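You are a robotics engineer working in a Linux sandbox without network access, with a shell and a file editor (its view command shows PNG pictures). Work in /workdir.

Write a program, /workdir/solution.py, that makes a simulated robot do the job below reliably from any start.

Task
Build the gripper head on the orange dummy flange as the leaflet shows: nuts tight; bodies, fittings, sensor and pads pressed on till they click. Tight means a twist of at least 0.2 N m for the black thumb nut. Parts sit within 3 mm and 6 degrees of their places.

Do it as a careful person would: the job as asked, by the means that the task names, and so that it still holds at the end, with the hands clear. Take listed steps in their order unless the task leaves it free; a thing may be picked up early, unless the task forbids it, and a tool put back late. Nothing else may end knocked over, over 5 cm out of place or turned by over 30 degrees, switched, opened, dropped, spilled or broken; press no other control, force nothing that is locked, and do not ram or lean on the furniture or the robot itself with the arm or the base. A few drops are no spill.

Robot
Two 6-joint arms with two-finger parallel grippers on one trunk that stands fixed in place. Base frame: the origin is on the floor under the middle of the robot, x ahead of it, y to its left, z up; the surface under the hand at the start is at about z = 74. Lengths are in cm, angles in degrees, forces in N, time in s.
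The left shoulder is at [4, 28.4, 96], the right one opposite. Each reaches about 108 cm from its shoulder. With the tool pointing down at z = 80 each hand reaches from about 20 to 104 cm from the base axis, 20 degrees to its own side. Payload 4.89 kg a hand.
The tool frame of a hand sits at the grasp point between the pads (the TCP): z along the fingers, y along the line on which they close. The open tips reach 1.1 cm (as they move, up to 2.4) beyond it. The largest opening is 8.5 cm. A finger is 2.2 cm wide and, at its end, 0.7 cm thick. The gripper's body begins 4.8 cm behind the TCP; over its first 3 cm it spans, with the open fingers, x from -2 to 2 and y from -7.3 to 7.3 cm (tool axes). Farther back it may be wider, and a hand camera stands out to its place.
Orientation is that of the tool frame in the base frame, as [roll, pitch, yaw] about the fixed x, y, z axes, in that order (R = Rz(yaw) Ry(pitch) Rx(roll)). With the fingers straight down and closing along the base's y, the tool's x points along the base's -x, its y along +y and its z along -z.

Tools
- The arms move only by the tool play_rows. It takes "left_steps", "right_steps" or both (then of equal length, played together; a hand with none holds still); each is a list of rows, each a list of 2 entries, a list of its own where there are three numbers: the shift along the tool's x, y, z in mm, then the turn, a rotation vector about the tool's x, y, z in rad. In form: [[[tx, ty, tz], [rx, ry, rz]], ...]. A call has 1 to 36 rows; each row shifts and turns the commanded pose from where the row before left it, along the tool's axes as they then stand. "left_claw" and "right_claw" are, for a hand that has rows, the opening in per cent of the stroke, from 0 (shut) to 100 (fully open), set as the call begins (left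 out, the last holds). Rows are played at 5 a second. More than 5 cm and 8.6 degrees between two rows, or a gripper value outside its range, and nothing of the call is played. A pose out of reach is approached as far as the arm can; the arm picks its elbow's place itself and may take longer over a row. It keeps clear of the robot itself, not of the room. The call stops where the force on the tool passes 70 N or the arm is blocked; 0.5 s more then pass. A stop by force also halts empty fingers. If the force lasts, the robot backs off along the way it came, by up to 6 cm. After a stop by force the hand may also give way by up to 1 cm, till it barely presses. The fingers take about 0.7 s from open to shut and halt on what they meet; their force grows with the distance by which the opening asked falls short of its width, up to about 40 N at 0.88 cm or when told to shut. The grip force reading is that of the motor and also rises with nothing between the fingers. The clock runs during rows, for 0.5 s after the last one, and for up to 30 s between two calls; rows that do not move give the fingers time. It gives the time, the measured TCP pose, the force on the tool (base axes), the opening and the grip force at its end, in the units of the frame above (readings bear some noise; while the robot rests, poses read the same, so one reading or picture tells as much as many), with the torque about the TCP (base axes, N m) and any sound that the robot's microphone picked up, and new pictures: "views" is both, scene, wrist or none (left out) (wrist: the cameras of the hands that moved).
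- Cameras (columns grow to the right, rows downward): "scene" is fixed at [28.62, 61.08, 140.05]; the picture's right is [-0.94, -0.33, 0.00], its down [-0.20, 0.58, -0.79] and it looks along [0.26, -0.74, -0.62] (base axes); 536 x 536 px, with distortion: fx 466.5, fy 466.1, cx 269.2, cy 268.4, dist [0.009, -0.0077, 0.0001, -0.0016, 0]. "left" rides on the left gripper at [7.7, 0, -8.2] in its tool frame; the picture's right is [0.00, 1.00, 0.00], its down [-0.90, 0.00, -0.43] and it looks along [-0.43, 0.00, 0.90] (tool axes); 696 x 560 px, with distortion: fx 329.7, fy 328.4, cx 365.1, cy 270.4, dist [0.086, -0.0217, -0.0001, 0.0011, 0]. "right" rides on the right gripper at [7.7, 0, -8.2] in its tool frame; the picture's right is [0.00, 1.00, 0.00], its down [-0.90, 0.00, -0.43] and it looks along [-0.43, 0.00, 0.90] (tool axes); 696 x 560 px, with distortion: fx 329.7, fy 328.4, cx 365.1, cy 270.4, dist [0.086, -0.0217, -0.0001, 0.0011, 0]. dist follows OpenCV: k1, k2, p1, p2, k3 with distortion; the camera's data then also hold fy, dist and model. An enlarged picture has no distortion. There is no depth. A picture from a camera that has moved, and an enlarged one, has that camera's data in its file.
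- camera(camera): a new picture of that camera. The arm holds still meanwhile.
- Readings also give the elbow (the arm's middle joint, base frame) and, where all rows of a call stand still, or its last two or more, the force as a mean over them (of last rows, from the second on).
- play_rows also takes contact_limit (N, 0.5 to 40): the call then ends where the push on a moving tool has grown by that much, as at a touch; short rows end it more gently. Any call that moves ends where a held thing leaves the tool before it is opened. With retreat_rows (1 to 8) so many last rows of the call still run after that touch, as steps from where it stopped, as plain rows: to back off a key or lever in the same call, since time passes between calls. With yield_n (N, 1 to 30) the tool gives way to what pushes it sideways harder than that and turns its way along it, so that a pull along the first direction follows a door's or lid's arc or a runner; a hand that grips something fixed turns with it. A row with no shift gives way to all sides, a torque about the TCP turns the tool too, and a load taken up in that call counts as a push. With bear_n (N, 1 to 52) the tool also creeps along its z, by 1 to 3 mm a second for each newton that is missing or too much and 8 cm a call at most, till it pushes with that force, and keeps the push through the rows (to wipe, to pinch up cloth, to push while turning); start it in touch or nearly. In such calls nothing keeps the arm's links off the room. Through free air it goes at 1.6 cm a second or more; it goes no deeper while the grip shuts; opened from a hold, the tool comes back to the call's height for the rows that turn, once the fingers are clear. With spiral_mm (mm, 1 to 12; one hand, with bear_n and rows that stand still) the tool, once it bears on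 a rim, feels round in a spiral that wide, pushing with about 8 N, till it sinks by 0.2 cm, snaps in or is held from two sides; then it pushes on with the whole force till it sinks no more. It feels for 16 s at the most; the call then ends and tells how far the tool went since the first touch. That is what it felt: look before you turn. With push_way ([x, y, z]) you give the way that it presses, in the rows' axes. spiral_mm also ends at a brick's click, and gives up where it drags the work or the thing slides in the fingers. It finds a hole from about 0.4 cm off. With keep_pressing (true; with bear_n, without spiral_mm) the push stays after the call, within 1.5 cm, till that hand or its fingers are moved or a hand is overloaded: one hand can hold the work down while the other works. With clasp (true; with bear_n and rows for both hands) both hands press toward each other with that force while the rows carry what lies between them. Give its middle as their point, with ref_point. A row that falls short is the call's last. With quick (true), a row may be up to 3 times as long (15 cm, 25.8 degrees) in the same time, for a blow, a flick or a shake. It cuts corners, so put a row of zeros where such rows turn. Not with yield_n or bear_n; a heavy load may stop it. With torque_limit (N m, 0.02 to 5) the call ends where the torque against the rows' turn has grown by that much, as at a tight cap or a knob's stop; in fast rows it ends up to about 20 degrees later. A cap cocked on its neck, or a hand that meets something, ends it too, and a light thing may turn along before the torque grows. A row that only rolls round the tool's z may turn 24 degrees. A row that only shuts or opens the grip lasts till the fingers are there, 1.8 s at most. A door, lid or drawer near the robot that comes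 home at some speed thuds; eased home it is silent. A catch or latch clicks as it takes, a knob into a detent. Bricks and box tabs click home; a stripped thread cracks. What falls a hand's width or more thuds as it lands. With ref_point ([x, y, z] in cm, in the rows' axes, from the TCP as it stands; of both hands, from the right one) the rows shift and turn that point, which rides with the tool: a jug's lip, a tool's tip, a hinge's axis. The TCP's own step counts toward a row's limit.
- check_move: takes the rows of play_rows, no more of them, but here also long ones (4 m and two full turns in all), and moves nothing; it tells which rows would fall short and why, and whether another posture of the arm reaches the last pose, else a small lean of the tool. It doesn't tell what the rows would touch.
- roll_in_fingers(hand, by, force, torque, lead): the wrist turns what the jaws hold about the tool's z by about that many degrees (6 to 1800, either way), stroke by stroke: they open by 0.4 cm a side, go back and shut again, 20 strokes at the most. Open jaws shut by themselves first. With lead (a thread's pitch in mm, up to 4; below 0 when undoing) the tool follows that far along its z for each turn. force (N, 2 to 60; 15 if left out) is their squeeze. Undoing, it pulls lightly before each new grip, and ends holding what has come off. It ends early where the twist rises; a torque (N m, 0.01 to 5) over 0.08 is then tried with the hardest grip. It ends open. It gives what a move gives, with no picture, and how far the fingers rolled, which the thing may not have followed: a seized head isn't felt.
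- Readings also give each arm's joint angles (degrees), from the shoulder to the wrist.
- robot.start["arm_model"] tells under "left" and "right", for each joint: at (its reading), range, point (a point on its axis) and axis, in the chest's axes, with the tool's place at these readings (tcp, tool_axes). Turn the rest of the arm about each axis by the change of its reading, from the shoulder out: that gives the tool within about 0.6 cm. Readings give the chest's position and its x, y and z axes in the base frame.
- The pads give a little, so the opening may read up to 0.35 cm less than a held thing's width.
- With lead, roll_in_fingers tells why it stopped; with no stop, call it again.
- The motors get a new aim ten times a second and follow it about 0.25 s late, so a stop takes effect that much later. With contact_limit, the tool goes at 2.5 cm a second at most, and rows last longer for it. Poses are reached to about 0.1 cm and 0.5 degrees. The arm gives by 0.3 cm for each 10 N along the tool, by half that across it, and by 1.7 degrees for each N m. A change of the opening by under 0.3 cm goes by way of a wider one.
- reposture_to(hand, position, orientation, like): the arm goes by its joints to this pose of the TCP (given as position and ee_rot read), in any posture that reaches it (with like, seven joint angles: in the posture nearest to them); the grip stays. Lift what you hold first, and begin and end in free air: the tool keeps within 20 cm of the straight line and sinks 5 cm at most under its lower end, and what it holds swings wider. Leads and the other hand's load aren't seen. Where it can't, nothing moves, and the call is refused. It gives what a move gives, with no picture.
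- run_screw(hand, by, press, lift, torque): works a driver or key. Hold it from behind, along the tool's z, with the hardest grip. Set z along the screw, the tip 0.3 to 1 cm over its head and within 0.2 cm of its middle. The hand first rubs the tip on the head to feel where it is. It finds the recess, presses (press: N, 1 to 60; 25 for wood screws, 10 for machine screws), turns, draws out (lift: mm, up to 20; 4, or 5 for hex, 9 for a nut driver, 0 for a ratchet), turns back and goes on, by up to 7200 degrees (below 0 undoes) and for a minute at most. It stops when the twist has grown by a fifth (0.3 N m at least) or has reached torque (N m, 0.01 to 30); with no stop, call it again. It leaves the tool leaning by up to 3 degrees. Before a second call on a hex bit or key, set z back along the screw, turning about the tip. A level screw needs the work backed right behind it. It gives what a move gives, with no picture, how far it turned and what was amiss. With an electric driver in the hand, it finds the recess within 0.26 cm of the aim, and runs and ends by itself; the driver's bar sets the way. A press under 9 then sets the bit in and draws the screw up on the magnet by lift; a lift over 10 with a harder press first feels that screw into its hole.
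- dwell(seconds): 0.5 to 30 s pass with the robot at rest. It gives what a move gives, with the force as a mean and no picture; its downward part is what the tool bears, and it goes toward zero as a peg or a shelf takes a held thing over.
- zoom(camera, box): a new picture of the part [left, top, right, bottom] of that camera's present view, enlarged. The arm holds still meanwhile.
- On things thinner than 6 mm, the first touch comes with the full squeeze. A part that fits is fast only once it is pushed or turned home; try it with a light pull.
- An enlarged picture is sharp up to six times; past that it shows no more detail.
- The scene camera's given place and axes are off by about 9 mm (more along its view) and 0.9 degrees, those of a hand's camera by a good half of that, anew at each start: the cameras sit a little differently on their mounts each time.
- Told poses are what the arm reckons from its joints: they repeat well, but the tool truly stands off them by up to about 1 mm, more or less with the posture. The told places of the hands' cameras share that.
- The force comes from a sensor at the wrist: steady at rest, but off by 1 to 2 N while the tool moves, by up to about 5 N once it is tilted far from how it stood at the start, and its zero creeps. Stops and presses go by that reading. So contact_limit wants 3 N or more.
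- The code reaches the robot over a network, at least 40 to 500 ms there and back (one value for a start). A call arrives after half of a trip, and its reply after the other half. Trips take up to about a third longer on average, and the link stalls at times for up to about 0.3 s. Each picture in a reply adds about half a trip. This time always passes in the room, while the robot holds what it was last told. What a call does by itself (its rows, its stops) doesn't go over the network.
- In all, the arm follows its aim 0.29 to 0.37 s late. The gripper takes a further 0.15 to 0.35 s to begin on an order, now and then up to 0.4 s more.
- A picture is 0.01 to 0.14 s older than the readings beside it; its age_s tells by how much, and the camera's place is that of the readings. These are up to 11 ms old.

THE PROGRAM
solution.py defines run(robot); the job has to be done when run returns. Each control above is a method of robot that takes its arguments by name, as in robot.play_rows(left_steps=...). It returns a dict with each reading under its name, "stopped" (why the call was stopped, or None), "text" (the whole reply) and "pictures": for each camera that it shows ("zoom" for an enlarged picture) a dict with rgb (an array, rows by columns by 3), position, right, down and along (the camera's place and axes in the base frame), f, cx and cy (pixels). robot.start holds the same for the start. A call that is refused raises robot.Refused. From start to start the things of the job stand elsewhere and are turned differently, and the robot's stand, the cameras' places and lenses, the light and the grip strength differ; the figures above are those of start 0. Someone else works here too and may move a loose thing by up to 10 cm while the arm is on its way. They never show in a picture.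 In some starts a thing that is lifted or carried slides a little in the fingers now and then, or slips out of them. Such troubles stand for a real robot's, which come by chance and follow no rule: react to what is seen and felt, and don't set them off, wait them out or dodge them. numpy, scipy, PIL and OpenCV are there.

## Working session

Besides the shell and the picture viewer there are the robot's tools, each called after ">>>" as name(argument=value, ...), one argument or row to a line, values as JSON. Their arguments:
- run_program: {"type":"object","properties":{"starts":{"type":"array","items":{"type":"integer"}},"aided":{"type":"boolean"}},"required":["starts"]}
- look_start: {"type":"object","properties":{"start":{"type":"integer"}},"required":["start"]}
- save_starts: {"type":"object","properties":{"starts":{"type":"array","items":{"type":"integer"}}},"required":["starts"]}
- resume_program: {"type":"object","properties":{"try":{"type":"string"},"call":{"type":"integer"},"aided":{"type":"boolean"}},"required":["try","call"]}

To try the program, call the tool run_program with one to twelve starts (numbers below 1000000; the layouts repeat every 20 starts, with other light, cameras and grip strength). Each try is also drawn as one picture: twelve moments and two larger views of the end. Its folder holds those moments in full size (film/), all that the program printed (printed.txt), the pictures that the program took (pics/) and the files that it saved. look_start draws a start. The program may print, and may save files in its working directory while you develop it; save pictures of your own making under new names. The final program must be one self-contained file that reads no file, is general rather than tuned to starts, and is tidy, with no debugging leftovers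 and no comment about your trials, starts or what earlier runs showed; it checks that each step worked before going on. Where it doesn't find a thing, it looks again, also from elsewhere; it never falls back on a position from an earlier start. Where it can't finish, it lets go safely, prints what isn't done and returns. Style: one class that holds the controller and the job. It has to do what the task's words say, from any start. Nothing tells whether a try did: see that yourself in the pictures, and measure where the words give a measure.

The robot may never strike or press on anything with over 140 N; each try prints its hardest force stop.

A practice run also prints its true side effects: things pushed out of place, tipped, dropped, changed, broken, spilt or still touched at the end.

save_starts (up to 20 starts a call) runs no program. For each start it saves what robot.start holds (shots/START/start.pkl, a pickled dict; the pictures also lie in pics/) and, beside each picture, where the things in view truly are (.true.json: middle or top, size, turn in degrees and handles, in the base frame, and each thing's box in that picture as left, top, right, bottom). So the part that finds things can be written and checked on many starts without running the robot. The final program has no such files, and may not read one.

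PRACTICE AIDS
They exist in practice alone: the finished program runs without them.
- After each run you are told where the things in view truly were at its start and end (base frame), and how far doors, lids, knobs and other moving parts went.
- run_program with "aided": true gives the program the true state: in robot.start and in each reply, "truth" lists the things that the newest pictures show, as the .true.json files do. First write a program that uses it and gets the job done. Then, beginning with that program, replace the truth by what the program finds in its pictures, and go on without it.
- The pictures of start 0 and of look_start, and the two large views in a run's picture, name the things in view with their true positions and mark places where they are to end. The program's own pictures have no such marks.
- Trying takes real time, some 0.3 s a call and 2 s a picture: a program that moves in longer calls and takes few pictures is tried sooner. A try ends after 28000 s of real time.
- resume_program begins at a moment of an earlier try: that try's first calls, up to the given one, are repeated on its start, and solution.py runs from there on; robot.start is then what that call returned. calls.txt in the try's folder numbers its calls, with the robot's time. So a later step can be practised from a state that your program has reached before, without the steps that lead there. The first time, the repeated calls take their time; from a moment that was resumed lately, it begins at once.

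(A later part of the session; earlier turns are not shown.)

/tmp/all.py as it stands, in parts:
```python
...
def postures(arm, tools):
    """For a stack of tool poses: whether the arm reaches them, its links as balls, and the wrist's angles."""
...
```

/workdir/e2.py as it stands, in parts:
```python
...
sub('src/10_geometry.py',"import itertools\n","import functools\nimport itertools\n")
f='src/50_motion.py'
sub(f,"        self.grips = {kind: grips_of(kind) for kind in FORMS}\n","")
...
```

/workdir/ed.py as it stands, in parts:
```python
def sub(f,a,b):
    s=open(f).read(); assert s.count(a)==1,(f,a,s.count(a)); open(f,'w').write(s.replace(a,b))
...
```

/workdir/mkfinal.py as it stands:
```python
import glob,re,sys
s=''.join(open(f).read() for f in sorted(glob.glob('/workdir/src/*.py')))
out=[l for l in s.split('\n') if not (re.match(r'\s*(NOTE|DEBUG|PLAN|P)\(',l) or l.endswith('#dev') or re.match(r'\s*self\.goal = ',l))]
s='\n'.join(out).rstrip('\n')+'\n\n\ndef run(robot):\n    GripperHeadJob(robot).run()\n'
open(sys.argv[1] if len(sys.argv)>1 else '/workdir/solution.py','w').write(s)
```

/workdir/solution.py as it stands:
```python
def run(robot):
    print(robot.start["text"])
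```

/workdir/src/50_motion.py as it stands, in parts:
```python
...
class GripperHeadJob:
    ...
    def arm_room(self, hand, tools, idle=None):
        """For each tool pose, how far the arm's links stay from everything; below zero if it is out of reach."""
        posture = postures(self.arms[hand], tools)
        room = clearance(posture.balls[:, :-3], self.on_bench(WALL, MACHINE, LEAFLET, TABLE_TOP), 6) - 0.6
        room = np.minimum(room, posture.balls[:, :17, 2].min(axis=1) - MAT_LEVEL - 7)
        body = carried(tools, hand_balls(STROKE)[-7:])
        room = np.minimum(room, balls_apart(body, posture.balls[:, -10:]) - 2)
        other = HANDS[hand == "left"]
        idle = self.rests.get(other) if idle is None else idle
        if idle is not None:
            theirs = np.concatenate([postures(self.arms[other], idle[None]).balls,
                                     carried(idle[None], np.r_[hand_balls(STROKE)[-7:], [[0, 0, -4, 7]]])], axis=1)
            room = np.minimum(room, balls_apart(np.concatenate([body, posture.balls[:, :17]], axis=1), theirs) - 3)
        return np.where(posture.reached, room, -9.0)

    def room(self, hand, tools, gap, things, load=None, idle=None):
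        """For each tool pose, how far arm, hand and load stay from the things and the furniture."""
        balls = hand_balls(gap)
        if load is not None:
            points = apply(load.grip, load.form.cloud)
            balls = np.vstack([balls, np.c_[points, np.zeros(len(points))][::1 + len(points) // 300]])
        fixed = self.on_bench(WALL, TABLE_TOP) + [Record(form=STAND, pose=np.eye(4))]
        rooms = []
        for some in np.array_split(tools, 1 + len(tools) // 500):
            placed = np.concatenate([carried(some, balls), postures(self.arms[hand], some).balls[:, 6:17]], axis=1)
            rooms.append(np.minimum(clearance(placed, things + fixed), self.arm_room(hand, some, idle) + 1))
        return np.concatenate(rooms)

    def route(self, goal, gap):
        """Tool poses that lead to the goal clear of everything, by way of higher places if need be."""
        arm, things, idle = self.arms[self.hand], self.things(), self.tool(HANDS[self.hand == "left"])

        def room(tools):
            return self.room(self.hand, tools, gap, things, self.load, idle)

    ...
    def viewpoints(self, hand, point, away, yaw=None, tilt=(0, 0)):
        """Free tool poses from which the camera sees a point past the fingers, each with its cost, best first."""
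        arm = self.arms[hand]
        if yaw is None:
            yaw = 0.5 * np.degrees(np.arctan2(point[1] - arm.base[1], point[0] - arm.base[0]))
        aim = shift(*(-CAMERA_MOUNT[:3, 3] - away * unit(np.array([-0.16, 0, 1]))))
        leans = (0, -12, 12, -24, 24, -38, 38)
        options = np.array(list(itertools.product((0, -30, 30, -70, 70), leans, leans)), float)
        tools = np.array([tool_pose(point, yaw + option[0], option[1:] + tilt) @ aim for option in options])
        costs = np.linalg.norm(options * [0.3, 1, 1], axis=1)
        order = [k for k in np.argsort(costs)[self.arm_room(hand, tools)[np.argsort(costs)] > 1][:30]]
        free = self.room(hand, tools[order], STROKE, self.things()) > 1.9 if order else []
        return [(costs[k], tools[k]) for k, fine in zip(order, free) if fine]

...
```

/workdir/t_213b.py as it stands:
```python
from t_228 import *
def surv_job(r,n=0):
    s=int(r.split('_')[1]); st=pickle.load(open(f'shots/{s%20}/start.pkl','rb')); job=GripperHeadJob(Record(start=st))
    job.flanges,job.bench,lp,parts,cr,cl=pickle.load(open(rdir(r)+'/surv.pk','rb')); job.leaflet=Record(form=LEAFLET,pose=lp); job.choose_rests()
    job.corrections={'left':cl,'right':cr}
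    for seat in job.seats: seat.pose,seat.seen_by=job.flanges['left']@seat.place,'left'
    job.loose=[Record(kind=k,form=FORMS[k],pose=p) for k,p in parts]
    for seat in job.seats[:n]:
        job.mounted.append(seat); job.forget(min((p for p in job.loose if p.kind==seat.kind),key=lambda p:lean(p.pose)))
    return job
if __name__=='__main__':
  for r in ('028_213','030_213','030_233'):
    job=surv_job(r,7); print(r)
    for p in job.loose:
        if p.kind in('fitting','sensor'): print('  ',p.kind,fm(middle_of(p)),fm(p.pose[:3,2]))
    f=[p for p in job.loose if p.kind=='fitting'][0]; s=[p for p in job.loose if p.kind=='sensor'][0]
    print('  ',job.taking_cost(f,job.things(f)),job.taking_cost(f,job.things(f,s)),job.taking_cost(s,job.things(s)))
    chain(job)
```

```bash
cd /workdir && python - <<'EOF'
from ed import *
f='src/50_motion.py'
sub(f,'''"""For each tool pose, how far the arm's links stay from everything; below zero if it is out of reach."""''','''"""For each tool pose, how far the arm's links stay from the furniture and from the robot itself."""''')
sub(f,'''        return np.where(posture.reached, room, -9.0)

    def room(self, hand, tools, gap, things, load=None, idle=None):
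''','''        return room

    def free_space(self, hand, tools, gap, things, load, idle=None):
''')
sub(f,'''        return np.concatenate(rooms)

''','''        return np.concatenate(rooms)

    def room(self, hand, tools, gap, things, load=None):
        """The free space at each tool pose; far below zero where the arm does not reach."""
        return np.where(postures(self.arms[hand], tools).reached, self.free_space(hand, tools, gap, things, load), -8)

''')
sub(f,'''            return self.room(self.hand, tools, gap, things, self.load, idle)''','''            return self.free_space(self.hand, tools, gap, things, self.load, idle)''')
sub(f,'''        costs = np.linalg.norm(options * [0.3, 1, 1], axis=1)
        order = [k for k in np.argsort(costs)[self.arm_room(hand, tools)[np.argsort(costs)] > 1][:30]]
''','''        posture = postures(arm, tools)
        costs = np.linalg.norm(options * [0.3, 1, 1], axis=1) + np.maximum(30 - posture.bend, 0)
        order = np.argsort(costs)
        order = list(order[(posture.reached & (self.arm_room(hand, tools) > 1))[order]][:30])
''')
EOF
grep -n "arm_room\|\.room(" src/*.py; sed -n '/def route/,/def travel/p' src/50_motion.py
```

```text
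src/50_motion.py:153:    def arm_room(self, hand, tools, idle=None):
src/50_motion.py:178:            rooms.append(np.minimum(clearance(placed, things + fixed), self.arm_room(hand, some, idle) + 1))
src/50_motion.py:227:            self.rests[hand] = tools[np.argmax(np.minimum(self.room(hand, tools, STROKE, self.things()), 2.9))]
src/50_motion.py:249:        order = list(order[(posture.reached & (self.arm_room(hand, tools) > 1))[order]][:30])
src/50_motion.py:250:        free = self.room(hand, tools[order], STROKE, self.things()) > 1.9 if order else []
src/60_job.py:15:            index = index[self.room(hand, tools[index], width, things) > 0.08] if len(index) else index
src/60_job.py:19:                    room = self.room(hand, path, width + 2 * slack, things).reshape(5, -1).min(axis=0)
src/60_job.py:164:                    tools = tools[self.room(hand, placed, 0, things + [part] * (stop == 0)) > 0.15]
src/70_mount.py:25:        rooms = [min(*self.room(self.hand, path, self.gap(), self.things(), self.load), 0.3) for path in paths]
src/70_mount.py:107:            if self.room(self.hand, np.array([above, tool]), self.load.width, self.things()).min() < -0.25:
src/70_mount.py:198:            rooms = [self.room(hand, shift(z=z) @ change @ tools, gap, self.things(seat)) for z in (0, 5)]
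    def route(self, goal, gap):
        """Tool poses that lead to the goal clear of everything, by way of higher places if need be."""
        arm, things, idle = self.arms[self.hand], self.things(), self.tool(HANDS[self.hand == "left"])

        def room(tools):
            return self.free_space(self.hand, tools, gap, things, self.load, idle)

        @functools.lru_cache(maxsize=None)
        def margin(a, b):
            """The least room between two stops, not counting where it is no tighter than at the route's near end."""
            tools = sweep(stops[a], stops[b], 1.2, 4)
            apart = np.linalg.norm(tools[:, None, :3, 3] - ends[:, :3, 3], axis=2)
            rooms, excused = room(tools), (tightness - 0.15 + 0.04 * np.maximum(apart - 12, 0)).min(axis=1)
            return min(rooms[rooms < excused], default=3) if postures(arm, tools[2:]).reached.all() else -9

        ends = np.array([self.tool(), goal])
        tightness = room(ends)
        start, end = (tool_numbers(arm, pose) for pose in ends)
        stops, firsts, lasts = [start, end], [0], [1]
        for numbers, chosen in ((start, firsts), (end, lasts)):
            inward = unit((arm.base - numbers[:3]) * [1, 1, 0] - [0, arm.base[1], 0])
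            for height, back, level in itertools.product((88, 93, 99, 106, 119), (0, 4, 12, 25), (1, 0)):
                if height > numbers[2] - 6 and (level or back):
                    chosen.append(len(stops))
                    stops.append(np.r_[(numbers[:3] + back * inward)[:2], height, numbers[3], level * numbers[4:]])
        weights = np.array([1, 1, 1, 0.2, 0.3, 0.3])
        ways = [list(dict.fromkeys([0, a, b, 1])) for a in firsts for b in lasts]
        ways.sort(key=lambda way: np.linalg.norm(np.diff([stops[k] for k in way], axis=0) * weights, axis=1).sum())
        for (wanted, pace), way in itertools.product([(2, 2.5 if self.load else 3.5), (0.8, 1.5)], ways):
            pairs = list(zip(way, way[1:]))
            if all(margin(*pair) >= wanted for pair in pairs[::2] + pairs[1::2]):
                return np.concatenate([sweep(stops[a], stops[b], pace, 7) for a, b in pairs])
        return None

    def travel(self, goal, gap=None, settle=1):
```

```bash
cd /workdir && python mkfinal.py && awk 'length>120' solution.py; python unused.py solution.py; python -m pyflakes solution.py; cp solution.py final_032.py; rm -rf src_032; cp -r src src_032; OMP_NUM_THREADS=1 python t_213e.py | tail -7; cat o1.txt
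```

```text
unused method __init__
unused def run
fields never read []
undefined []
      [ 49.9 -33.8  94. ] [ -2. -22.  -0.] (np.float64(8.6), np.int64(4))
      [ 52.3 -35.6  94.3] [ -2. -22.  -0.] (np.float64(8.0), np.int64(4))
right 0.0 [ 52.3 -35.5  94.3] [ -1. -22.  -0.] 
right 9.0 [ 51.9 -37.   94.8] [-31. -22.  -0.] 
right 9.0 [ 51.9 -34.1  93.7] [ 29. -22.  -0.] 
[ 46. -41.  95. -32. -10. -17.]
===
023_120 [ 62. -12.] [[50, 40], [50, -40]] 58 
023_142 [ 47. -12.] [[50, 40], [50, -40]] 35 
018_64 [ 67. -22.] [[50, 40], [50, -40]] 62 
017_106 [ 62. -12.] [[50, 40], [50, -40]] 82 
017_108 [ 62. -22.] [[50, 40], [50, -40]] 77 fitting r92/10,0 DET|pad r116/0,0 DET|pad r87/60,30
015_50 [ 77. -12.] [[50, 40], [50, -40]] 47 sensor r143/16,17 DET|sensor r75/61,30|pad r86/15,15
021_152 [ 57. -22.] [[50, 40], [50, -40]] 63 
019_134 [ 47. -12.] [[50, 40], [50, -40]] 53 
019_136 [ 87. -12.] [[50, 40], [50, -40]] 27 
021_158 [ 77. -17.] [[50, 40], [50, -40]] 36 
python3.13: No module named pyflakes
Traceback (most recent call last):
  File "/workdir/t_213e.py", line 28, in <module>
    t=zv(Z[k]).tool; p=postures(job.arms['left'],t[None]); print(k,p.reached,p.bend,p.spin,job.room('left',t[None],8.5,job.things(),None,idle))
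                                                                                           ~~~~~~~~^^^^^^^^^^^^^^^^^^^^^^^^^^^^^^^^^^^^^^^^^^^
TypeError: GripperHeadJob.room() takes from 5 to 6 positional arguments but 7 were given
```

```bash
cd /workdir && pkill -f t_all.py; (OMP_NUM_THREADS=1 nohup python t_all.py $(tail -1 /tmp/lay.txt) > o2.txt 2>&1 &); echo started
```

```text
started
```

>>> run_program(
  starts=[228,213,240,241,242,243,244,245,246,247,248,249],
)

```text
start 228: the program ran to its end; ended at 1112 s after 482 calls; force stops 0; side effects: none; picture: runs/032_start228/film.png
truly, at the start (base frame, cm): brown adapter plate middle [48.9, 16.2, 74.6], turned -11.0 degrees; gripper beam middle [54.5, -15.3, 75.3], turned 89.0 degrees; steel jaw middle [67.0, -33.2, 76.5], turned -175.0 degrees; steel jaw middle [71.7, -55.5, 76.5], turned -55.0 degrees; steel jaw middle [48.4, -58.7, 76.5], turned 98.0 degrees; steel jaw middle [69.2, -29.4, 76.5], turned 23.0 degrees; black thumb nut middle [73.5, 0.3, 74.8], turned -68.0 degrees; black gripper body middle [46.5, 4.3, 75.7], turned 71.0 degrees; blue air fitting middle [51.2, -50.5, 76.1], turned 98.0 degrees; orange finger pad middle [69.1, -21.6, 75.3], turned -143.0 degrees; orange finger pad middle [58.9, -59.8, 75.3], turned 35.0 degrees; black thumb nut middle [58.7, 12.7, 74.9], turned -83.0 degrees; black gripper body middle [64.0, 0.8, 75.7], turned 24.0 degrees; blue air fitting middle [84.4, -55.8, 75.9], turned -63.0 degrees; orange finger pad middle [50.3, -44.0, 75.3], turned 82.0 degrees; orange finger pad middle [59.3, -54.8, 75.3], turned 127.0 degrees
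truly, at the end (base frame, cm): brown adapter plate middle [62.0, -22.0, 79.2], turned -90.0 degrees; gripper beam middle [62.0, -22.0, 80.7], turned 90.0 degrees; steel jaw middle [60.5, -9.8, 84.9], turned -90.0 degrees; steel jaw middle [63.7, -9.7, 84.9], turned 91.0 degrees; steel jaw middle [60.3, -34.1, 84.9], turned 90.0 degrees; steel jaw middle [63.6, -34.1, 84.9], turned -90.0 degrees; black thumb nut middle [62.0, -24.8, 81.7], turned -96.0 degrees; black gripper body middle [62.0, -34.2, 82.5], turned 90.0 degrees; blue air fitting middle [62.0, -29.4, 81.9], turned 61.0 degrees; orange finger pad middle [63.7, -9.7, 86.5], turned -90.0 degrees; orange finger pad middle [60.5, -9.8, 86.5], turned 90.0 degrees; black thumb nut middle [62.0, -19.2, 81.7], turned -131.0 degrees; black gripper body middle [62.0, -9.8, 82.5], turned 90.0 degrees; blue air fitting middle [62.0, -14.6, 81.9], turned -45.0 degrees; orange finger pad middle [63.6, -34.1, 86.5], turned 89.0 degrees; orange finger pad middle [60.3, -34.1, 86.5], turned 90.0 degrees

start 213: the program ran to its end; ended at 1624 s after 690 calls; force stops 0; side effects: none; picture: runs/032_start213/film.png
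truly, at the start (base frame, cm): brown adapter plate middle [49.2, 27.1, 74.6], turned -18.0 degrees; gripper beam middle [53.6, -10.8, 75.3], turned -90.0 degrees; steel jaw middle [66.4, -32.3, 76.5], turned -136.0 degrees; steel jaw middle [59.4, -5.5, 76.5], turned -67.0 degrees; steel jaw middle [48.0, -26.1, 76.5], turned 102.0 degrees; steel jaw middle [64.2, -49.7, 76.5], turned 44.0 degrees; black thumb nut middle [65.8, 16.0, 74.9], turned 164.0 degrees; black gripper body middle [46.8, -5.3, 75.7], turned -73.0 degrees; blue air fitting middle [49.4, -39.0, 76.1], turned 5.0 degrees; orange finger pad middle [55.2, -50.7, 75.3], turned -41.0 degrees; orange finger pad middle [54.2, -35.1, 75.3], turned 162.0 degrees; black thumb nut middle [72.9, -7.8, 74.9], turned -20.0 degrees; black gripper body middle [54.7, 15.2, 75.7], turned -31.0 degrees; blue air fitting middle [56.6, -43.5, 75.0], turned -90.0 degrees; orange finger pad middle [61.1, -15.8, 75.3], turned 10.0 degrees; orange finger pad middle [45.7, -15.8, 75.3], turned 97.0 degrees
truly, at the end (base frame, cm): brown adapter plate middle [67.1, -12.0, 79.2], turned -90.0 degrees; gripper beam middle [67.0, -11.9, 80.7], turned 90.0 degrees; steel jaw middle [65.3, 0.3, 84.9], turned -90.0 degrees; steel jaw middle [68.7, -24.1, 84.9], turned -90.0 degrees; steel jaw middle [65.5, -24.1, 84.9], turned 90.0 degrees; steel jaw middle [68.6, 0.3, 84.9], turned 90.0 degrees; black thumb nut middle [67.0, -14.8, 81.7], turned 130.0 degrees; black gripper body middle [67.0, 0.3, 82.5], turned -90.0 degrees; blue air fitting middle [67.0, -19.3, 81.9], turned 77.0 degrees; orange finger pad middle [65.3, 0.3, 86.5], turned -90.0 degrees; orange finger pad middle [65.5, -24.1, 86.5], turned 90.0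 degrees; black thumb nut middle [67.0, -9.2, 81.7], turned 153.0 degrees; black gripper body middle [67.0, -24.1, 82.5], turned -90.0 degrees; blue air fitting middle [67.0, -4.5, 81.9], turned 57.0 degrees; orange finger pad middle [68.6, 0.3, 86.5], turned 90.0 degrees; orange finger pad middle [68.7, -24.1, 86.5], turned 90.0 degrees

start 240: the program ran to its end; ended at 1051 s after 436 calls; force stops 0; side effects: none; picture: runs/032_start240/film.png
truly, at the start (base frame, cm): brown adapter plate middle [62.3, 13.3, 74.6], turned -90.0 degrees; gripper beam middle [43.6, -7.2, 75.3], turned 70.0 degrees; steel jaw middle [49.9, -42.2, 76.5], turned -103.0 degrees; steel jaw middle [42.7, -31.4, 76.5], turned -115.0 degrees; steel jaw middle [54.8, -18.3, 76.5], turned -74.0 degrees; steel jaw middle [47.7, -30.4, 76.5], turned 169.0 degrees; black thumb nut middle [39.7, 19.2, 74.9], turned 64.0 degrees; black gripper body middle [49.6, 17.4, 75.7], turned -6.0 degrees; blue air fitting middle [84.5, -43.5, 75.9], turned -142.0 degrees; orange finger pad middle [69.3, -9.0, 75.3], turned 48.0 degrees; orange finger pad middle [52.1, -24.6, 75.3], turned 15.0 degrees; black thumb nut middle [55.1, 3.6, 74.9], turned 54.0 degrees; black gripper body middle [77.7, 14.6, 75.5], turned -171.0 degrees; blue air fitting middle [77.5, -40.2, 75.9], turned 85.0 degrees; orange finger pad middle [46.8, -49.3, 75.3], turned 66.0 degrees; orange finger pad middle [70.7, -40.4, 75.3], turned 41.0 degrees
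truly, at the end (base frame, cm): brown adapter plate middle [62.0, -12.0, 79.2], turned -89.0 degrees; gripper beam middle [62.0, -12.1, 80.7], turned -90.0 degrees; steel jaw middle [60.4, 0.2, 84.9], turned -90.0 degrees; steel jaw middle [63.6, 0.2, 84.9], turned -91.0 degrees; steel jaw middle [60.4, -24.3, 84.9], turned -91.0 degrees; steel jaw middle [63.5, -24.3, 84.9], turned -90.0 degrees; black thumb nut middle [62.0, -14.8, 81.7], turned 14.0 degrees; black gripper body middle [62.0, -24.3, 82.5], turned -90.0 degrees; blue air fitting middle [62.0, -4.7, 81.9], turned -64.0 degrees; orange finger pad middle [63.6, 0.2, 86.5], turned 89.0 degrees; orange finger pad middle [60.4, -24.3, 86.5], turned 89.0 degrees; black thumb nut middle [62.0, -9.2, 81.7], turned 35.0 degrees; black gripper body middle [62.0, 0.1, 82.5], turned -90.0 degrees; blue air fitting middle [62.0, -19.5, 81.9], turned -148.0 degrees; orange finger pad middle [60.4, 0.2, 86.5], turned 90.0 degrees; orange finger pad middle [63.5, -24.3, 86.5], turned 89.0 degrees

start 241: the program ran to its end; ended at 1210 s after 490 calls; force stops 0; side effects: none; picture: runs/032_start241/film.png
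truly, at the start (base frame, cm): brown adapter plate middle [69.6, 15.7, 74.6], turned -89.0 degrees; gripper beam middle [56.1, -12.1, 75.3], turned -91.0 degrees; steel jaw middle [53.6, -40.5, 76.5], turned 26.0 degrees; steel jaw middle [62.7, -48.9, 76.5], turned -45.0 degrees; steel jaw middle [52.3, -30.8, 76.5], turned -124.0 degrees; steel jaw middle [61.9, -17.7, 76.5], turned 77.0 degrees; black thumb nut middle [61.9, 9.4, 74.9], turned 151.0 degrees; black gripper body middle [51.8, 13.0, 75.7], turned 164.0 degrees; blue air fitting middle [51.8, -46.6, 76.1], turned 34.0 degrees; orange finger pad middle [64.6, -1.6, 75.3], turned 100.0 degrees; orange finger pad middle [66.6, -6.5, 75.3], turned -110.0 degrees; black thumb nut middle [58.5, 20.6, 74.9], turned -117.0 degrees; black gripper body middle [48.9, -6.6, 75.7], turned -158.0 degrees; blue air fitting middle [52.9, -54.5, 75.9], turned -53.0 degrees; orange finger pad middle [63.5, -29.4, 75.3], turned 63.0 degrees; orange finger pad middle [46.3, -37.7, 75.2], turned 1.0 degrees
truly, at the end (base frame, cm): brown adapter plate middle [72.0, -11.9, 79.2], turned -90.0 degrees; gripper beam middle [72.0, -12.0, 80.7], turned 90.0 degrees; steel jaw middle [73.7, 0.2, 84.9], turned 90.0 degrees; steel jaw middle [70.5, 0.2, 84.9], turned 90.0 degrees; steel jaw middle [70.4, -24.2, 84.9], turned -91.0 degrees; steel jaw middle [73.6, -24.2, 84.9], turned 89.0 degrees; black thumb nut middle [72.0, -14.8, 81.7], turned 118.0 degrees; black gripper body middle [71.9, -24.2, 82.5], turned 89.0 degrees; blue air fitting middle [72.0, -19.4, 81.9], turned 59.0 degrees; orange finger pad middle [73.7, 0.2, 86.5], turned 90.0 degrees; orange finger pad middle [70.5, 0.2, 86.5], turned -90.0 degrees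; black thumb nut middle [72.0, -9.2, 81.7], turned -166.0 degrees; black gripper body middle [72.0, 0.2, 82.5], turned -90.0 degrees; blue air fitting middle [72.0, -4.6, 81.9], turned 60.0 degrees; orange finger pad middle [73.6, -24.2, 86.5], turned 89.0 degrees; orange finger pad middle [70.4, -24.2, 86.5], turned 89.0 degrees

start 242: the program ran to its end; ended at 1130 s after 439 calls; force stops 0; side effects: none; picture: runs/032_start242/film.png
truly, at the start (base frame, cm): brown adapter plate middle [68.2, 10.2, 74.4], turned 169.0 degrees; gripper beam middle [27.1, -5.8, 75.3], turned -94.0 degrees; steel jaw middle [35.1, -21.5, 76.5], turned 171.0 degrees; steel jaw middle [55.2, -43.7, 76.5], turned 17.0 degrees; steel jaw middle [42.3, -50.7, 76.5], turned -87.0 degrees; steel jaw middle [54.7, -32.7, 76.5], turned 44.0 degrees; black thumb nut middle [40.5, -13.2, 74.9], turned 46.0 degrees; black gripper body middle [58.2, 12.1, 75.7], turned -132.0 degrees; blue air fitting middle [26.3, -30.7, 76.1], turned -147.0 degrees; orange finger pad middle [53.8, -50.4, 75.3], turned 47.0 degrees; orange finger pad middle [32.9, -25.8, 75.3], turned -83.0 degrees; black thumb nut middle [54.8, -7.2, 74.9], turned -127.0 degrees; black gripper body middle [35.3, 2.2, 75.7], turned -45.0 degrees; blue air fitting middle [33.2, -11.6, 76.1], turned -171.0 degrees; orange finger pad middle [29.6, -36.4, 75.3], turned 161.0 degrees; orange finger pad middle [38.0, -27.4, 75.3], turned -13.0 degrees
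truly, at the end (base frame, cm): brown adapter plate middle [47.1, -12.1, 79.2], turned -90.0 degrees; gripper beam middle [47.1, -12.0, 80.7], turned -90.0 degrees; steel jaw middle [45.5, -24.3, 84.9], turned -90.0 degrees; steel jaw middle [48.7, 0.1, 84.9], turned 90.0 degrees; steel jaw middle [45.5, 0.2, 84.9], turned 90.0 degrees; steel jaw middle [48.7, -24.2, 84.9], turned 90.0 degrees; black thumb nut middle [47.0, -9.2, 81.7], turned 41.0 degrees; black gripper body middle [47.1, 0.2, 82.5], turned -90.0 degrees; blue air fitting middle [47.1, -4.6, 81.9], turned -136.0 degrees; orange finger pad middle [45.5, 0.2, 86.5], turned 90.0 degrees; orange finger pad middle [45.5, -24.3, 86.5], turned -92.0 degrees; black thumb nut middle [47.0, -14.8, 81.7], turned -162.0 degrees; black gripper body middle [47.1, -24.2, 82.5], turned -90.0 degrees; blue air fitting middle [47.1, -19.4, 81.9], turned -138.0 degrees; orange finger pad middle [48.7, -24.2, 86.5], turned -90.0 degrees; orange finger pad middle [48.7, 0.1, 86.5], turned -90.0 degrees

start 243: the program ran to its end; ended at 1569 s after 543 calls; force stops 0; side effects: none; picture: runs/032_start243/film.png
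truly, at the start (base frame, cm): brown adapter plate middle [88.5, 14.3, 74.4], turned -41.0 degrees; gripper beam middle [55.5, -11.6, 75.3], turned -82.0 degrees; steel jaw middle [46.9, -31.0, 76.5], turned -6.0 degrees; steel jaw middle [75.8, -20.7, 76.5], turned -57.0 degrees; steel jaw middle [74.0, -28.2, 76.5], turned 113.0 degrees; steel jaw middle [74.9, -36.1, 76.5], turned -75.0 degrees; black thumb nut middle [63.4, 10.6, 74.9], turned 140.0 degrees; black gripper body middle [49.8, 11.8, 75.7], turned -156.0 degrees; blue air fitting middle [45.8, -22.5, 76.1], turned -61.0 degrees; orange finger pad middle [51.5, -43.7, 75.3], turned 55.0 degrees; orange finger pad middle [74.0, -47.3, 75.3], turned 14.0 degrees; black thumb nut middle [69.3, 16.4, 74.9], turned 19.0 degrees; black gripper body middle [52.6, 32.8, 75.5], turned 38.0 degrees; blue air fitting middle [60.7, -52.8, 76.1], turned 67.0 degrees; orange finger pad middle [66.6, -33.8, 75.3], turned -48.0 degrees; orange finger pad middle [42.3, -32.8, 75.3], turned -48.0 degrees
truly, at the end (base frame, cm): brown adapter plate middle [67.0, -11.9, 79.2], turned -90.0 degrees; gripper beam middle [67.1, -12.0, 80.7], turned -90.0 degrees; steel jaw middle [68.7, -24.3, 84.9], turned 90.0 degrees; steel jaw middle [68.6, 0.2, 84.9], turned 90.0 degrees; steel jaw middle [65.4, 0.2, 84.9], turned 91.0 degrees; steel jaw middle [65.4, -24.2, 84.9], turned -91.0 degrees; black thumb nut middle [67.0, -14.8, 81.7], turned 105.0 degrees; black gripper body middle [67.1, -24.2, 82.5], turned 90.0 degrees; blue air fitting middle [67.1, -19.4, 81.9], turned -13.0 degrees; orange finger pad middle [68.7, -24.3, 86.5], turned 90.0 degrees; orange finger pad middle [65.4, 0.2, 86.5], turned 91.0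 degrees; black thumb nut middle [67.0, -9.2, 81.7], turned 147.0 degrees; black gripper body middle [67.1, 0.2, 82.5], turned 90.0 degrees; blue air fitting middle [67.1, -4.6, 81.9], turned 179.0 degrees; orange finger pad middle [68.6, 0.2, 86.5], turned -91.0 degrees; orange finger pad middle [65.4, -24.2, 86.5], turned -90.0 degrees

start 244: the program ran to its end; ended at 985 s after 417 calls; force stops 0; side effects: none; picture: runs/032_start244/film.png
truly, at the start (base frame, cm): brown adapter plate middle [68.6, 2.9, 74.6], turned 66.0 degrees; gripper beam middle [56.8, -29.5, 75.3], turned -99.0 degrees; steel jaw middle [46.0, -29.0, 76.5], turned -150.0 degrees; steel jaw middle [55.9, -60.6, 76.5], turned -76.0 degrees; steel jaw middle [45.7, -46.4, 76.5], turned -78.0 degrees; steel jaw middle [66.3, -46.6, 76.5], turned 158.0 degrees; black thumb nut middle [58.1, -10.5, 74.9], turned -44.0 degrees; black gripper body middle [46.5, -4.1, 75.7], turned 30.0 degrees; blue air fitting middle [73.8, -13.2, 76.1], turned 128.0 degrees; orange finger pad middle [48.7, -57.5, 75.3], turned 53.0 degrees; orange finger pad middle [45.8, -53.3, 75.3], turned -2.0 degrees; black thumb nut middle [54.5, 9.9, 74.9], turned -18.0 degrees; black gripper body middle [58.3, 2.8, 75.7], turned 64.0 degrees; blue air fitting middle [76.0, -22.5, 76.1], turned -173.0 degrees; orange finger pad middle [54.0, -54.6, 75.3], turned 163.0 degrees; orange finger pad middle [47.8, -41.6, 75.3], turned 164.0 degrees
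truly, at the end (base frame, cm): brown adapter plate middle [67.0, -22.1, 79.2], turned 90.0 degrees; gripper beam middle [67.1, -22.0, 80.7], turned -90.0 degrees; steel jaw middle [68.7, -9.8, 84.9], turned -90.0 degrees; steel jaw middle [65.5, -9.8, 84.9], turned 90.0 degrees; steel jaw middle [65.5, -34.2, 84.9], turned -90.0 degrees; steel jaw middle [68.7, -34.1, 84.9], turned 90.0 degrees; black thumb nut middle [67.0, -19.2, 81.7], turned -68.0 degrees; black gripper body middle [67.1, -9.8, 82.5], turned 90.0 degrees; blue air fitting middle [67.1, -14.6, 81.9], turned -179.0 degrees; orange finger pad middle [68.7, -34.1, 86.5], turned 91.0 degrees; orange finger pad middle [65.5, -34.2, 86.5], turned 90.0 degrees; black thumb nut middle [67.0, -24.8, 81.7], turned -72.0 degrees; black gripper body middle [67.1, -34.2, 82.5], turned 90.0 degrees; blue air fitting middle [67.1, -29.4, 81.9], turned 118.0 degrees; orange finger pad middle [68.7, -9.8, 86.5], turned -90.0 degrees; orange finger pad middle [65.5, -9.8, 86.5], turned -89.0 degrees

start 245: the program ran to its end; ended at 1177 s after 435 calls; force stops 0; side effects: none; picture: runs/032_start245/film.png
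truly, at the start (base frame, cm): brown adapter plate middle [57.6, 10.2, 74.6], turned 121.0 degrees; gripper beam middle [57.7, -13.9, 75.3], turned -83.0 degrees; steel jaw middle [50.5, -27.5, 76.5], turned -29.0 degrees; steel jaw middle [69.1, -43.9, 76.5], turned -37.0 degrees; steel jaw middle [63.7, -53.1, 76.5], turned 156.0 degrees; steel jaw middle [58.2, -42.9, 76.5], turned 140.0 degrees; black thumb nut middle [72.4, 15.6, 74.9], turned 13.0 degrees; black gripper body middle [78.2, 7.3, 75.7], turned -60.0 degrees; blue air fitting middle [59.6, -38.4, 76.1], turned 52.0 degrees; orange finger pad middle [78.6, -18.9, 75.3], turned 107.0 degrees; orange finger pad middle [58.5, -50.0, 75.3], turned -73.0 degrees; black thumb nut middle [71.5, 9.3, 74.9], turned 55.0 degrees; black gripper body middle [49.7, -4.5, 75.7], turned 169.0 degrees; blue air fitting middle [65.1, -6.6, 76.1], turned 22.0 degrees; orange finger pad middle [59.8, -33.6, 75.3], turned 54.0 degrees; orange finger pad middle [66.4, -18.0, 75.3], turned 15.0 degrees
truly, at the end (base frame, cm): brown adapter plate middle [72.1, -12.0, 79.2], turned 90.0 degrees; gripper beam middle [72.0, -11.9, 80.7], turned -90.0 degrees; steel jaw middle [70.5, -24.2, 84.9], turned 90.0 degrees; steel jaw middle [73.6, 0.3, 84.9], turned 90.0 degrees; steel jaw middle [70.3, 0.3, 84.9], turned -89.0 degrees; steel jaw middle [73.7, -24.2, 84.9], turned -90.0 degrees; black thumb nut middle [72.0, -14.8, 81.7], turned -20.0 degrees; black gripper body middle [72.0, 0.3, 82.5], turned -90.0 degrees; blue air fitting middle [72.0, -4.5, 81.9], turned 64.0 degrees; orange finger pad middle [70.5, -24.2, 86.5], turned 90.0 degrees; orange finger pad middle [73.6, 0.3, 86.5], turned 90.0 degrees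; black thumb nut middle [72.0, -9.2, 81.7], turned -45.0 degrees; black gripper body middle [72.1, -24.1, 82.5], turned 90.0 degrees; blue air fitting middle [72.0, -19.3, 81.9], turned 61.0 degrees; orange finger pad middle [73.7, -24.2, 86.5], turned 90.0 degrees; orange finger pad middle [70.3, 0.3, 86.5], turned 91.0 degrees

start 246: the program ran to its end; ended at 1112 s after 437 calls; force stops 0; side effects: none; picture: runs/032_start246/film.png
truly, at the start (base frame, cm): brown adapter plate middle [70.5, 12.5, 74.6], turned 145.0 degrees; gripper beam middle [48.3, -15.7, 75.3], turned -90.0 degrees; steel jaw middle [43.4, -29.1, 76.5], turned -14.0 degrees; steel jaw middle [39.9, -35.0, 76.5], turned 179.0 degrees; steel jaw middle [69.7, -28.6, 76.5], turned 18.0 degrees; steel jaw middle [77.4, -44.9, 76.3], turned -105.0 degrees; black thumb nut middle [54.1, -10.6, 74.9], turned -41.0 degrees; black gripper body middle [46.9, 9.3, 75.7], turned 16.0 degrees; blue air fitting middle [54.3, -21.4, 76.1], turned 157.0 degrees; orange finger pad middle [44.0, -39.9, 75.3], turned -166.0 degrees; orange finger pad middle [48.3, -40.0, 75.3], turned 119.0 degrees; black thumb nut middle [60.0, 20.1, 74.9], turned -170.0 degrees; black gripper body middle [49.6, 20.3, 75.7], turned 152.0 degrees; blue air fitting middle [41.1, -16.7, 76.1], turned -153.0 degrees; orange finger pad middle [53.8, -26.2, 75.3], turned 50.0 degrees; orange finger pad middle [45.5, -44.6, 75.3], turned 46.0 degrees
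truly, at the end (base frame, cm): brown adapter plate middle [62.0, -12.1, 79.2], turned -90.0 degrees; gripper beam middle [62.1, -12.0, 80.7], turned -90.0 degrees; steel jaw middle [63.7, -24.2, 84.9], turned 90.0 degrees; steel jaw middle [60.5, -24.3, 84.9], turned -90.0 degrees; steel jaw middle [63.6, 0.1, 84.9], turned 90.0 degrees; steel jaw middle [60.5, 0.2, 84.9], turned -90.0 degrees; black thumb nut middle [62.0, -9.2, 81.7], turned -59.0 degrees; black gripper body middle [62.0, -24.2, 82.5], turned -90.0 degrees; blue air fitting middle [62.1, -4.6, 81.9], turned -90.0 degrees; orange finger pad middle [63.6, 0.1, 86.5], turned -90.0 degrees; orange finger pad middle [60.5, -24.3, 86.5], turned 90.0 degrees; black thumb nut middle [62.0, -14.8, 81.7], turned 139.0 degrees; black gripper body middle [62.1, 0.2, 82.5], turned -90.0 degrees; blue air fitting middle [62.1, -19.4, 81.9], turned -108.0 degrees; orange finger pad middle [60.5, 0.2, 86.5], turned 90.0 degrees; orange finger pad middle [63.7, -24.2, 86.5], turned 90.0 degrees

start 247: the program ran to its end; ended at 1008 s after 406 calls; force stops 0; side effects: none; picture: runs/032_start247/film.png
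truly, at the start (base frame, cm): brown adapter plate middle [49.5, 15.6, 74.6], turned 54.0 degrees; gripper beam middle [58.7, -17.0, 75.3], turned 98.0 degrees; steel jaw middle [80.6, -42.8, 76.5], turned -135.0 degrees; steel jaw middle [58.9, -39.6, 76.5], turned 33.0 degrees; steel jaw middle [79.8, -11.1, 76.5], turned -49.0 degrees; steel jaw middle [54.5, -43.1, 76.5], turned -55.0 degrees; black thumb nut middle [65.9, -6.0, 74.9], turned 156.0 degrees; black gripper body middle [55.9, 5.7, 75.7], turned 36.0 degrees; blue air fitting middle [68.8, -34.4, 76.1], turned -31.0 degrees; orange finger pad middle [51.0, -12.3, 75.3], turned -163.0 degrees; orange finger pad middle [54.6, -35.1, 75.3], turned 47.0 degrees; black thumb nut middle [70.6, 1.2, 74.9], turned -48.0 degrees; black gripper body middle [71.7, 7.6, 75.7], turned -116.0 degrees; blue air fitting middle [59.8, -53.4, 76.1], turned -101.0 degrees; orange finger pad middle [54.4, -54.1, 75.3], turned 48.0 degrees; orange finger pad middle [72.1, -56.0, 75.3], turned -4.0 degrees
truly, at the end (base frame, cm): brown adapter plate middle [72.1, -17.0, 79.2], turned -90.0 degrees; gripper beam middle [72.0, -17.0, 80.7], turned 90.0 degrees; steel jaw middle [73.6, -29.3, 84.9], turned -90.0 degrees; steel jaw middle [70.4, -29.2, 84.9], turned 89.0 degrees; steel jaw middle [70.5, -4.8, 84.9], turned -90.0 degrees; steel jaw middle [73.7, -4.9, 84.9], turned 89.0 degrees; black thumb nut middle [72.0, -19.8, 81.7], turned 156.0 degrees; black gripper body middle [72.1, -4.8, 82.5], turned 89.0 degrees; blue air fitting middle [72.0, -24.4, 81.9], turned -46.0 degrees; orange finger pad middle [70.4, -29.2, 86.5], turned 89.0 degrees; orange finger pad middle [73.6, -29.3, 86.5], turned 90.0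 degrees; black thumb nut middle [72.0, -14.2, 81.7], turned -143.0 degrees; black gripper body middle [72.0, -29.2, 82.5], turned -90.0 degrees; blue air fitting middle [72.1, -9.6, 81.9], turned -1.0 degrees; orange finger pad middle [73.7, -4.9, 86.5], turned 90.0 degrees; orange finger pad middle [70.5, -4.8, 86.5], turned 90.0 degrees

start 248: the program ran to its end; ended at 995 s after 431 calls; force stops 0; side effects: none; picture: runs/032_start248/film.png
truly, at the start (base frame, cm): brown adapter plate middle [48.9, 16.2, 74.6], turned -11.0 degrees; gripper beam middle [54.5, -15.3, 75.3], turned 89.0 degrees; steel jaw middle [67.0, -33.2, 76.5], turned -175.0 degrees; steel jaw middle [71.7, -55.5, 76.5], turned -55.0 degrees; steel jaw middle [48.4, -58.7, 76.5], turned 98.0 degrees; steel jaw middle [69.2, -29.4, 76.5], turned 23.0 degrees; black thumb nut middle [73.5, 0.3, 74.8], turned -68.0 degrees; black gripper body middle [46.5, 4.3, 75.7], turned 71.0 degrees; blue air fitting middle [51.2, -50.5, 76.1], turned 98.0 degrees; orange finger pad middle [69.1, -21.6, 75.3], turned -143.0 degrees; orange finger pad middle [58.9, -59.8, 75.3], turned 35.0 degrees; black thumb nut middle [58.7, 12.7, 74.9], turned -83.0 degrees; black gripper body middle [64.0, 0.8, 75.7], turned 24.0 degrees; blue air fitting middle [84.4, -55.8, 75.9], turned -63.0 degrees; orange finger pad middle [50.3, -44.0, 75.3], turned 82.0 degrees; orange finger pad middle [59.3, -54.8, 75.3], turned 127.0 degrees
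truly, at the end (base frame, cm): brown adapter plate middle [62.0, -22.0, 79.2], turned -90.0 degrees; gripper beam middle [62.0, -21.9, 80.7], turned 90.0 degrees; steel jaw middle [63.5, -9.7, 84.9], turned -90.0 degrees; steel jaw middle [60.3, -9.8, 84.9], turned -90.0 degrees; steel jaw middle [60.4, -34.2, 84.9], turned 90.0 degrees; steel jaw middle [63.7, -34.1, 84.9], turned -90.0 degrees; black thumb nut middle [62.0, -24.8, 81.7], turned -116.0 degrees; black gripper body middle [62.0, -34.1, 82.5], turned 90.0 degrees; blue air fitting middle [62.0, -29.3, 81.9], turned 60.0 degrees; orange finger pad middle [63.5, -9.7, 86.5], turned -90.0 degrees; orange finger pad middle [60.3, -9.8, 86.5], turned 90.0 degrees; black thumb nut middle [62.0, -19.2, 81.7], turned -131.0 degrees; black gripper body middle [61.9, -9.7, 82.5], turned 90.0 degrees; blue air fitting middle [61.9, -14.5, 81.9], turned -44.0 degrees; orange finger pad middle [63.7, -34.1, 86.5], turned 90.0 degrees; orange finger pad middle [60.4, -34.2, 86.5], turned 90.0 degrees

start 249: the program ran to its end; ended at 1507 s after 560 calls; force stops 0; side effects: none; picture: runs/032_start249/film.png
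truly, at the start (base frame, cm): brown adapter plate middle [54.3, 26.6, 74.6], turned 128.0 degrees; gripper beam middle [56.7, -9.9, 75.3], turned -56.0 degrees; steel jaw middle [91.7, -48.8, 76.3], turned -118.0 degrees; steel jaw middle [60.6, -35.3, 76.5], turned 49.0 degrees; steel jaw middle [51.1, -29.4, 76.5], turned -71.0 degrees; steel jaw middle [79.2, -14.4, 76.5], turned 51.0 degrees; black thumb nut middle [90.0, 9.2, 74.7], turned -34.0 degrees; black gripper body middle [61.8, 10.9, 75.7], turned -137.0 degrees; blue air fitting middle [56.8, -28.7, 76.1], turned 16.0 degrees; orange finger pad middle [48.5, -37.9, 75.3], turned 31.0 degrees; orange finger pad middle [71.8, -51.5, 75.3], turned 58.0 degrees; black thumb nut middle [72.9, 11.4, 74.9], turned 90.0 degrees; black gripper body middle [52.2, 16.4, 75.7], turned 137.0 degrees; blue air fitting middle [80.4, -28.9, 76.1], turned -32.0 degrees; orange finger pad middle [64.0, -27.0, 75.3], turned 4.0 degrees; orange finger pad middle [70.7, -31.4, 75.3], turned -4.0 degrees
truly, at the end (base frame, cm): brown adapter plate middle [72.1, -12.0, 79.2], turned 90.0 degrees; gripper beam middle [72.1, -12.0, 80.7], turned -90.0 degrees; steel jaw middle [70.5, 0.2, 84.9], turned 90.0 degrees; steel jaw middle [70.5, -24.1, 84.9], turned 90.0 degrees; steel jaw middle [73.7, -24.2, 84.9], turned -91.0 degrees; steel jaw middle [73.6, 0.2, 84.9], turned 90.0 degrees; black thumb nut middle [72.0, -9.2, 81.7], turned -39.0 degrees; black gripper body middle [72.1, 0.2, 82.5], turned -90.0 degrees; blue air fitting middle [72.1, -19.4, 81.9], turned 76.0 degrees; orange finger pad middle [73.7, -24.2, 86.5], turned 89.0 degrees; orange finger pad middle [73.6, 0.2, 86.5], turned 90.0 degrees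; black thumb nut middle [72.0, -14.8, 81.7], turned 62.0 degrees; black gripper body middle [72.1, -24.2, 82.5], turned 90.0 degrees; blue air fitting middle [72.1, -4.6, 81.9], turned 21.0 degrees; orange finger pad middle [70.5, -24.1, 86.5], turned 90.0 degrees; orange finger pad middle [70.5, 0.2, 86.5], turned -90.0 degrees
```

```bash
cd /workdir; cat t_end.py; wc -c runs/032_*/printed.txt; python t_end.py 032; cat o2.txt
```

```text
from dev import *
# t_end.py RUN : the last close-up of the sensor in each try
ims=[]
for d in sorted(glob.glob(f'runs/{sys.argv[1]}_start*')):
    best=None
    for f in sorted(glob.glob(d+'/pics/*_zoom.png'),key=lambda f:int(os.path.basename(f).split('_')[0]))[-9:]:
        im=cv2.imread(f); h,w=im.shape[:2]; y=tint(im[...,::-1].astype(np.float32),'yellow')[h//4:3*h//4,w//4:3*w//4].mean()
        if not best or y>best[0]: best=(y,im)
    im=cv2.resize(best[1],(260,260),interpolation=cv2.INTER_AREA); cv2.putText(im,d.split('start')[1],(3,14),0,.5,(0,255,255),1); ims.append(im)
cv2.imwrite('v/a.png',mont(ims,4,1))
0 runs/032_start213/printed.txt
0 runs/032_start228/printed.txt
0 runs/032_start240/printed.txt
0 runs/032_start241/printed.txt
0 runs/032_start242/printed.txt
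0 runs/032_start243/printed.txt
0 runs/032_start244/printed.txt
0 runs/032_start245/printed.txt
0 runs/032_start246/printed.txt
0 runs/032_start247/printed.txt
0 runs/032_start248/printed.txt
0 runs/032_start249/printed.txt
0 total
018_61 [ 72. -12.] [[50, 40], [50, -40]] 53 
018_63 [ 67. -12.] [[50, 40], [50, -40]] 39 plate NONE
019_125 [ 72. -12.] [[50, 40], [50, -40]] 303 pad r67/30,30
019_127 [ 72. -17.] [[50, 40], [50, -40]] 96 
018_69 [ 72. -12.] [[50, 40], [50, -40]] 91 jaw r98/45,45|pad r60/15,15
019_131 [ 87. -12.] [[50, 40], [50, -40]] 56 jaw r39/15,15 DET|jaw r36/0,0 DET|pad r62/15,15
023_153 [ 67. -12.] [[50, 40], [50, -40]] 73 sensor r25/15,15 DET|fitting l77/46,45
021_155 [ 62. -12.] [[50, 40], [50, -40]] 53 
021_137 [ 67. -22.] [[50, 40], [50, -40]] 42 
023_159 [ 62. -17.] [[50, 40], [50, -40]] 36 pad r155/10,0 DET
```

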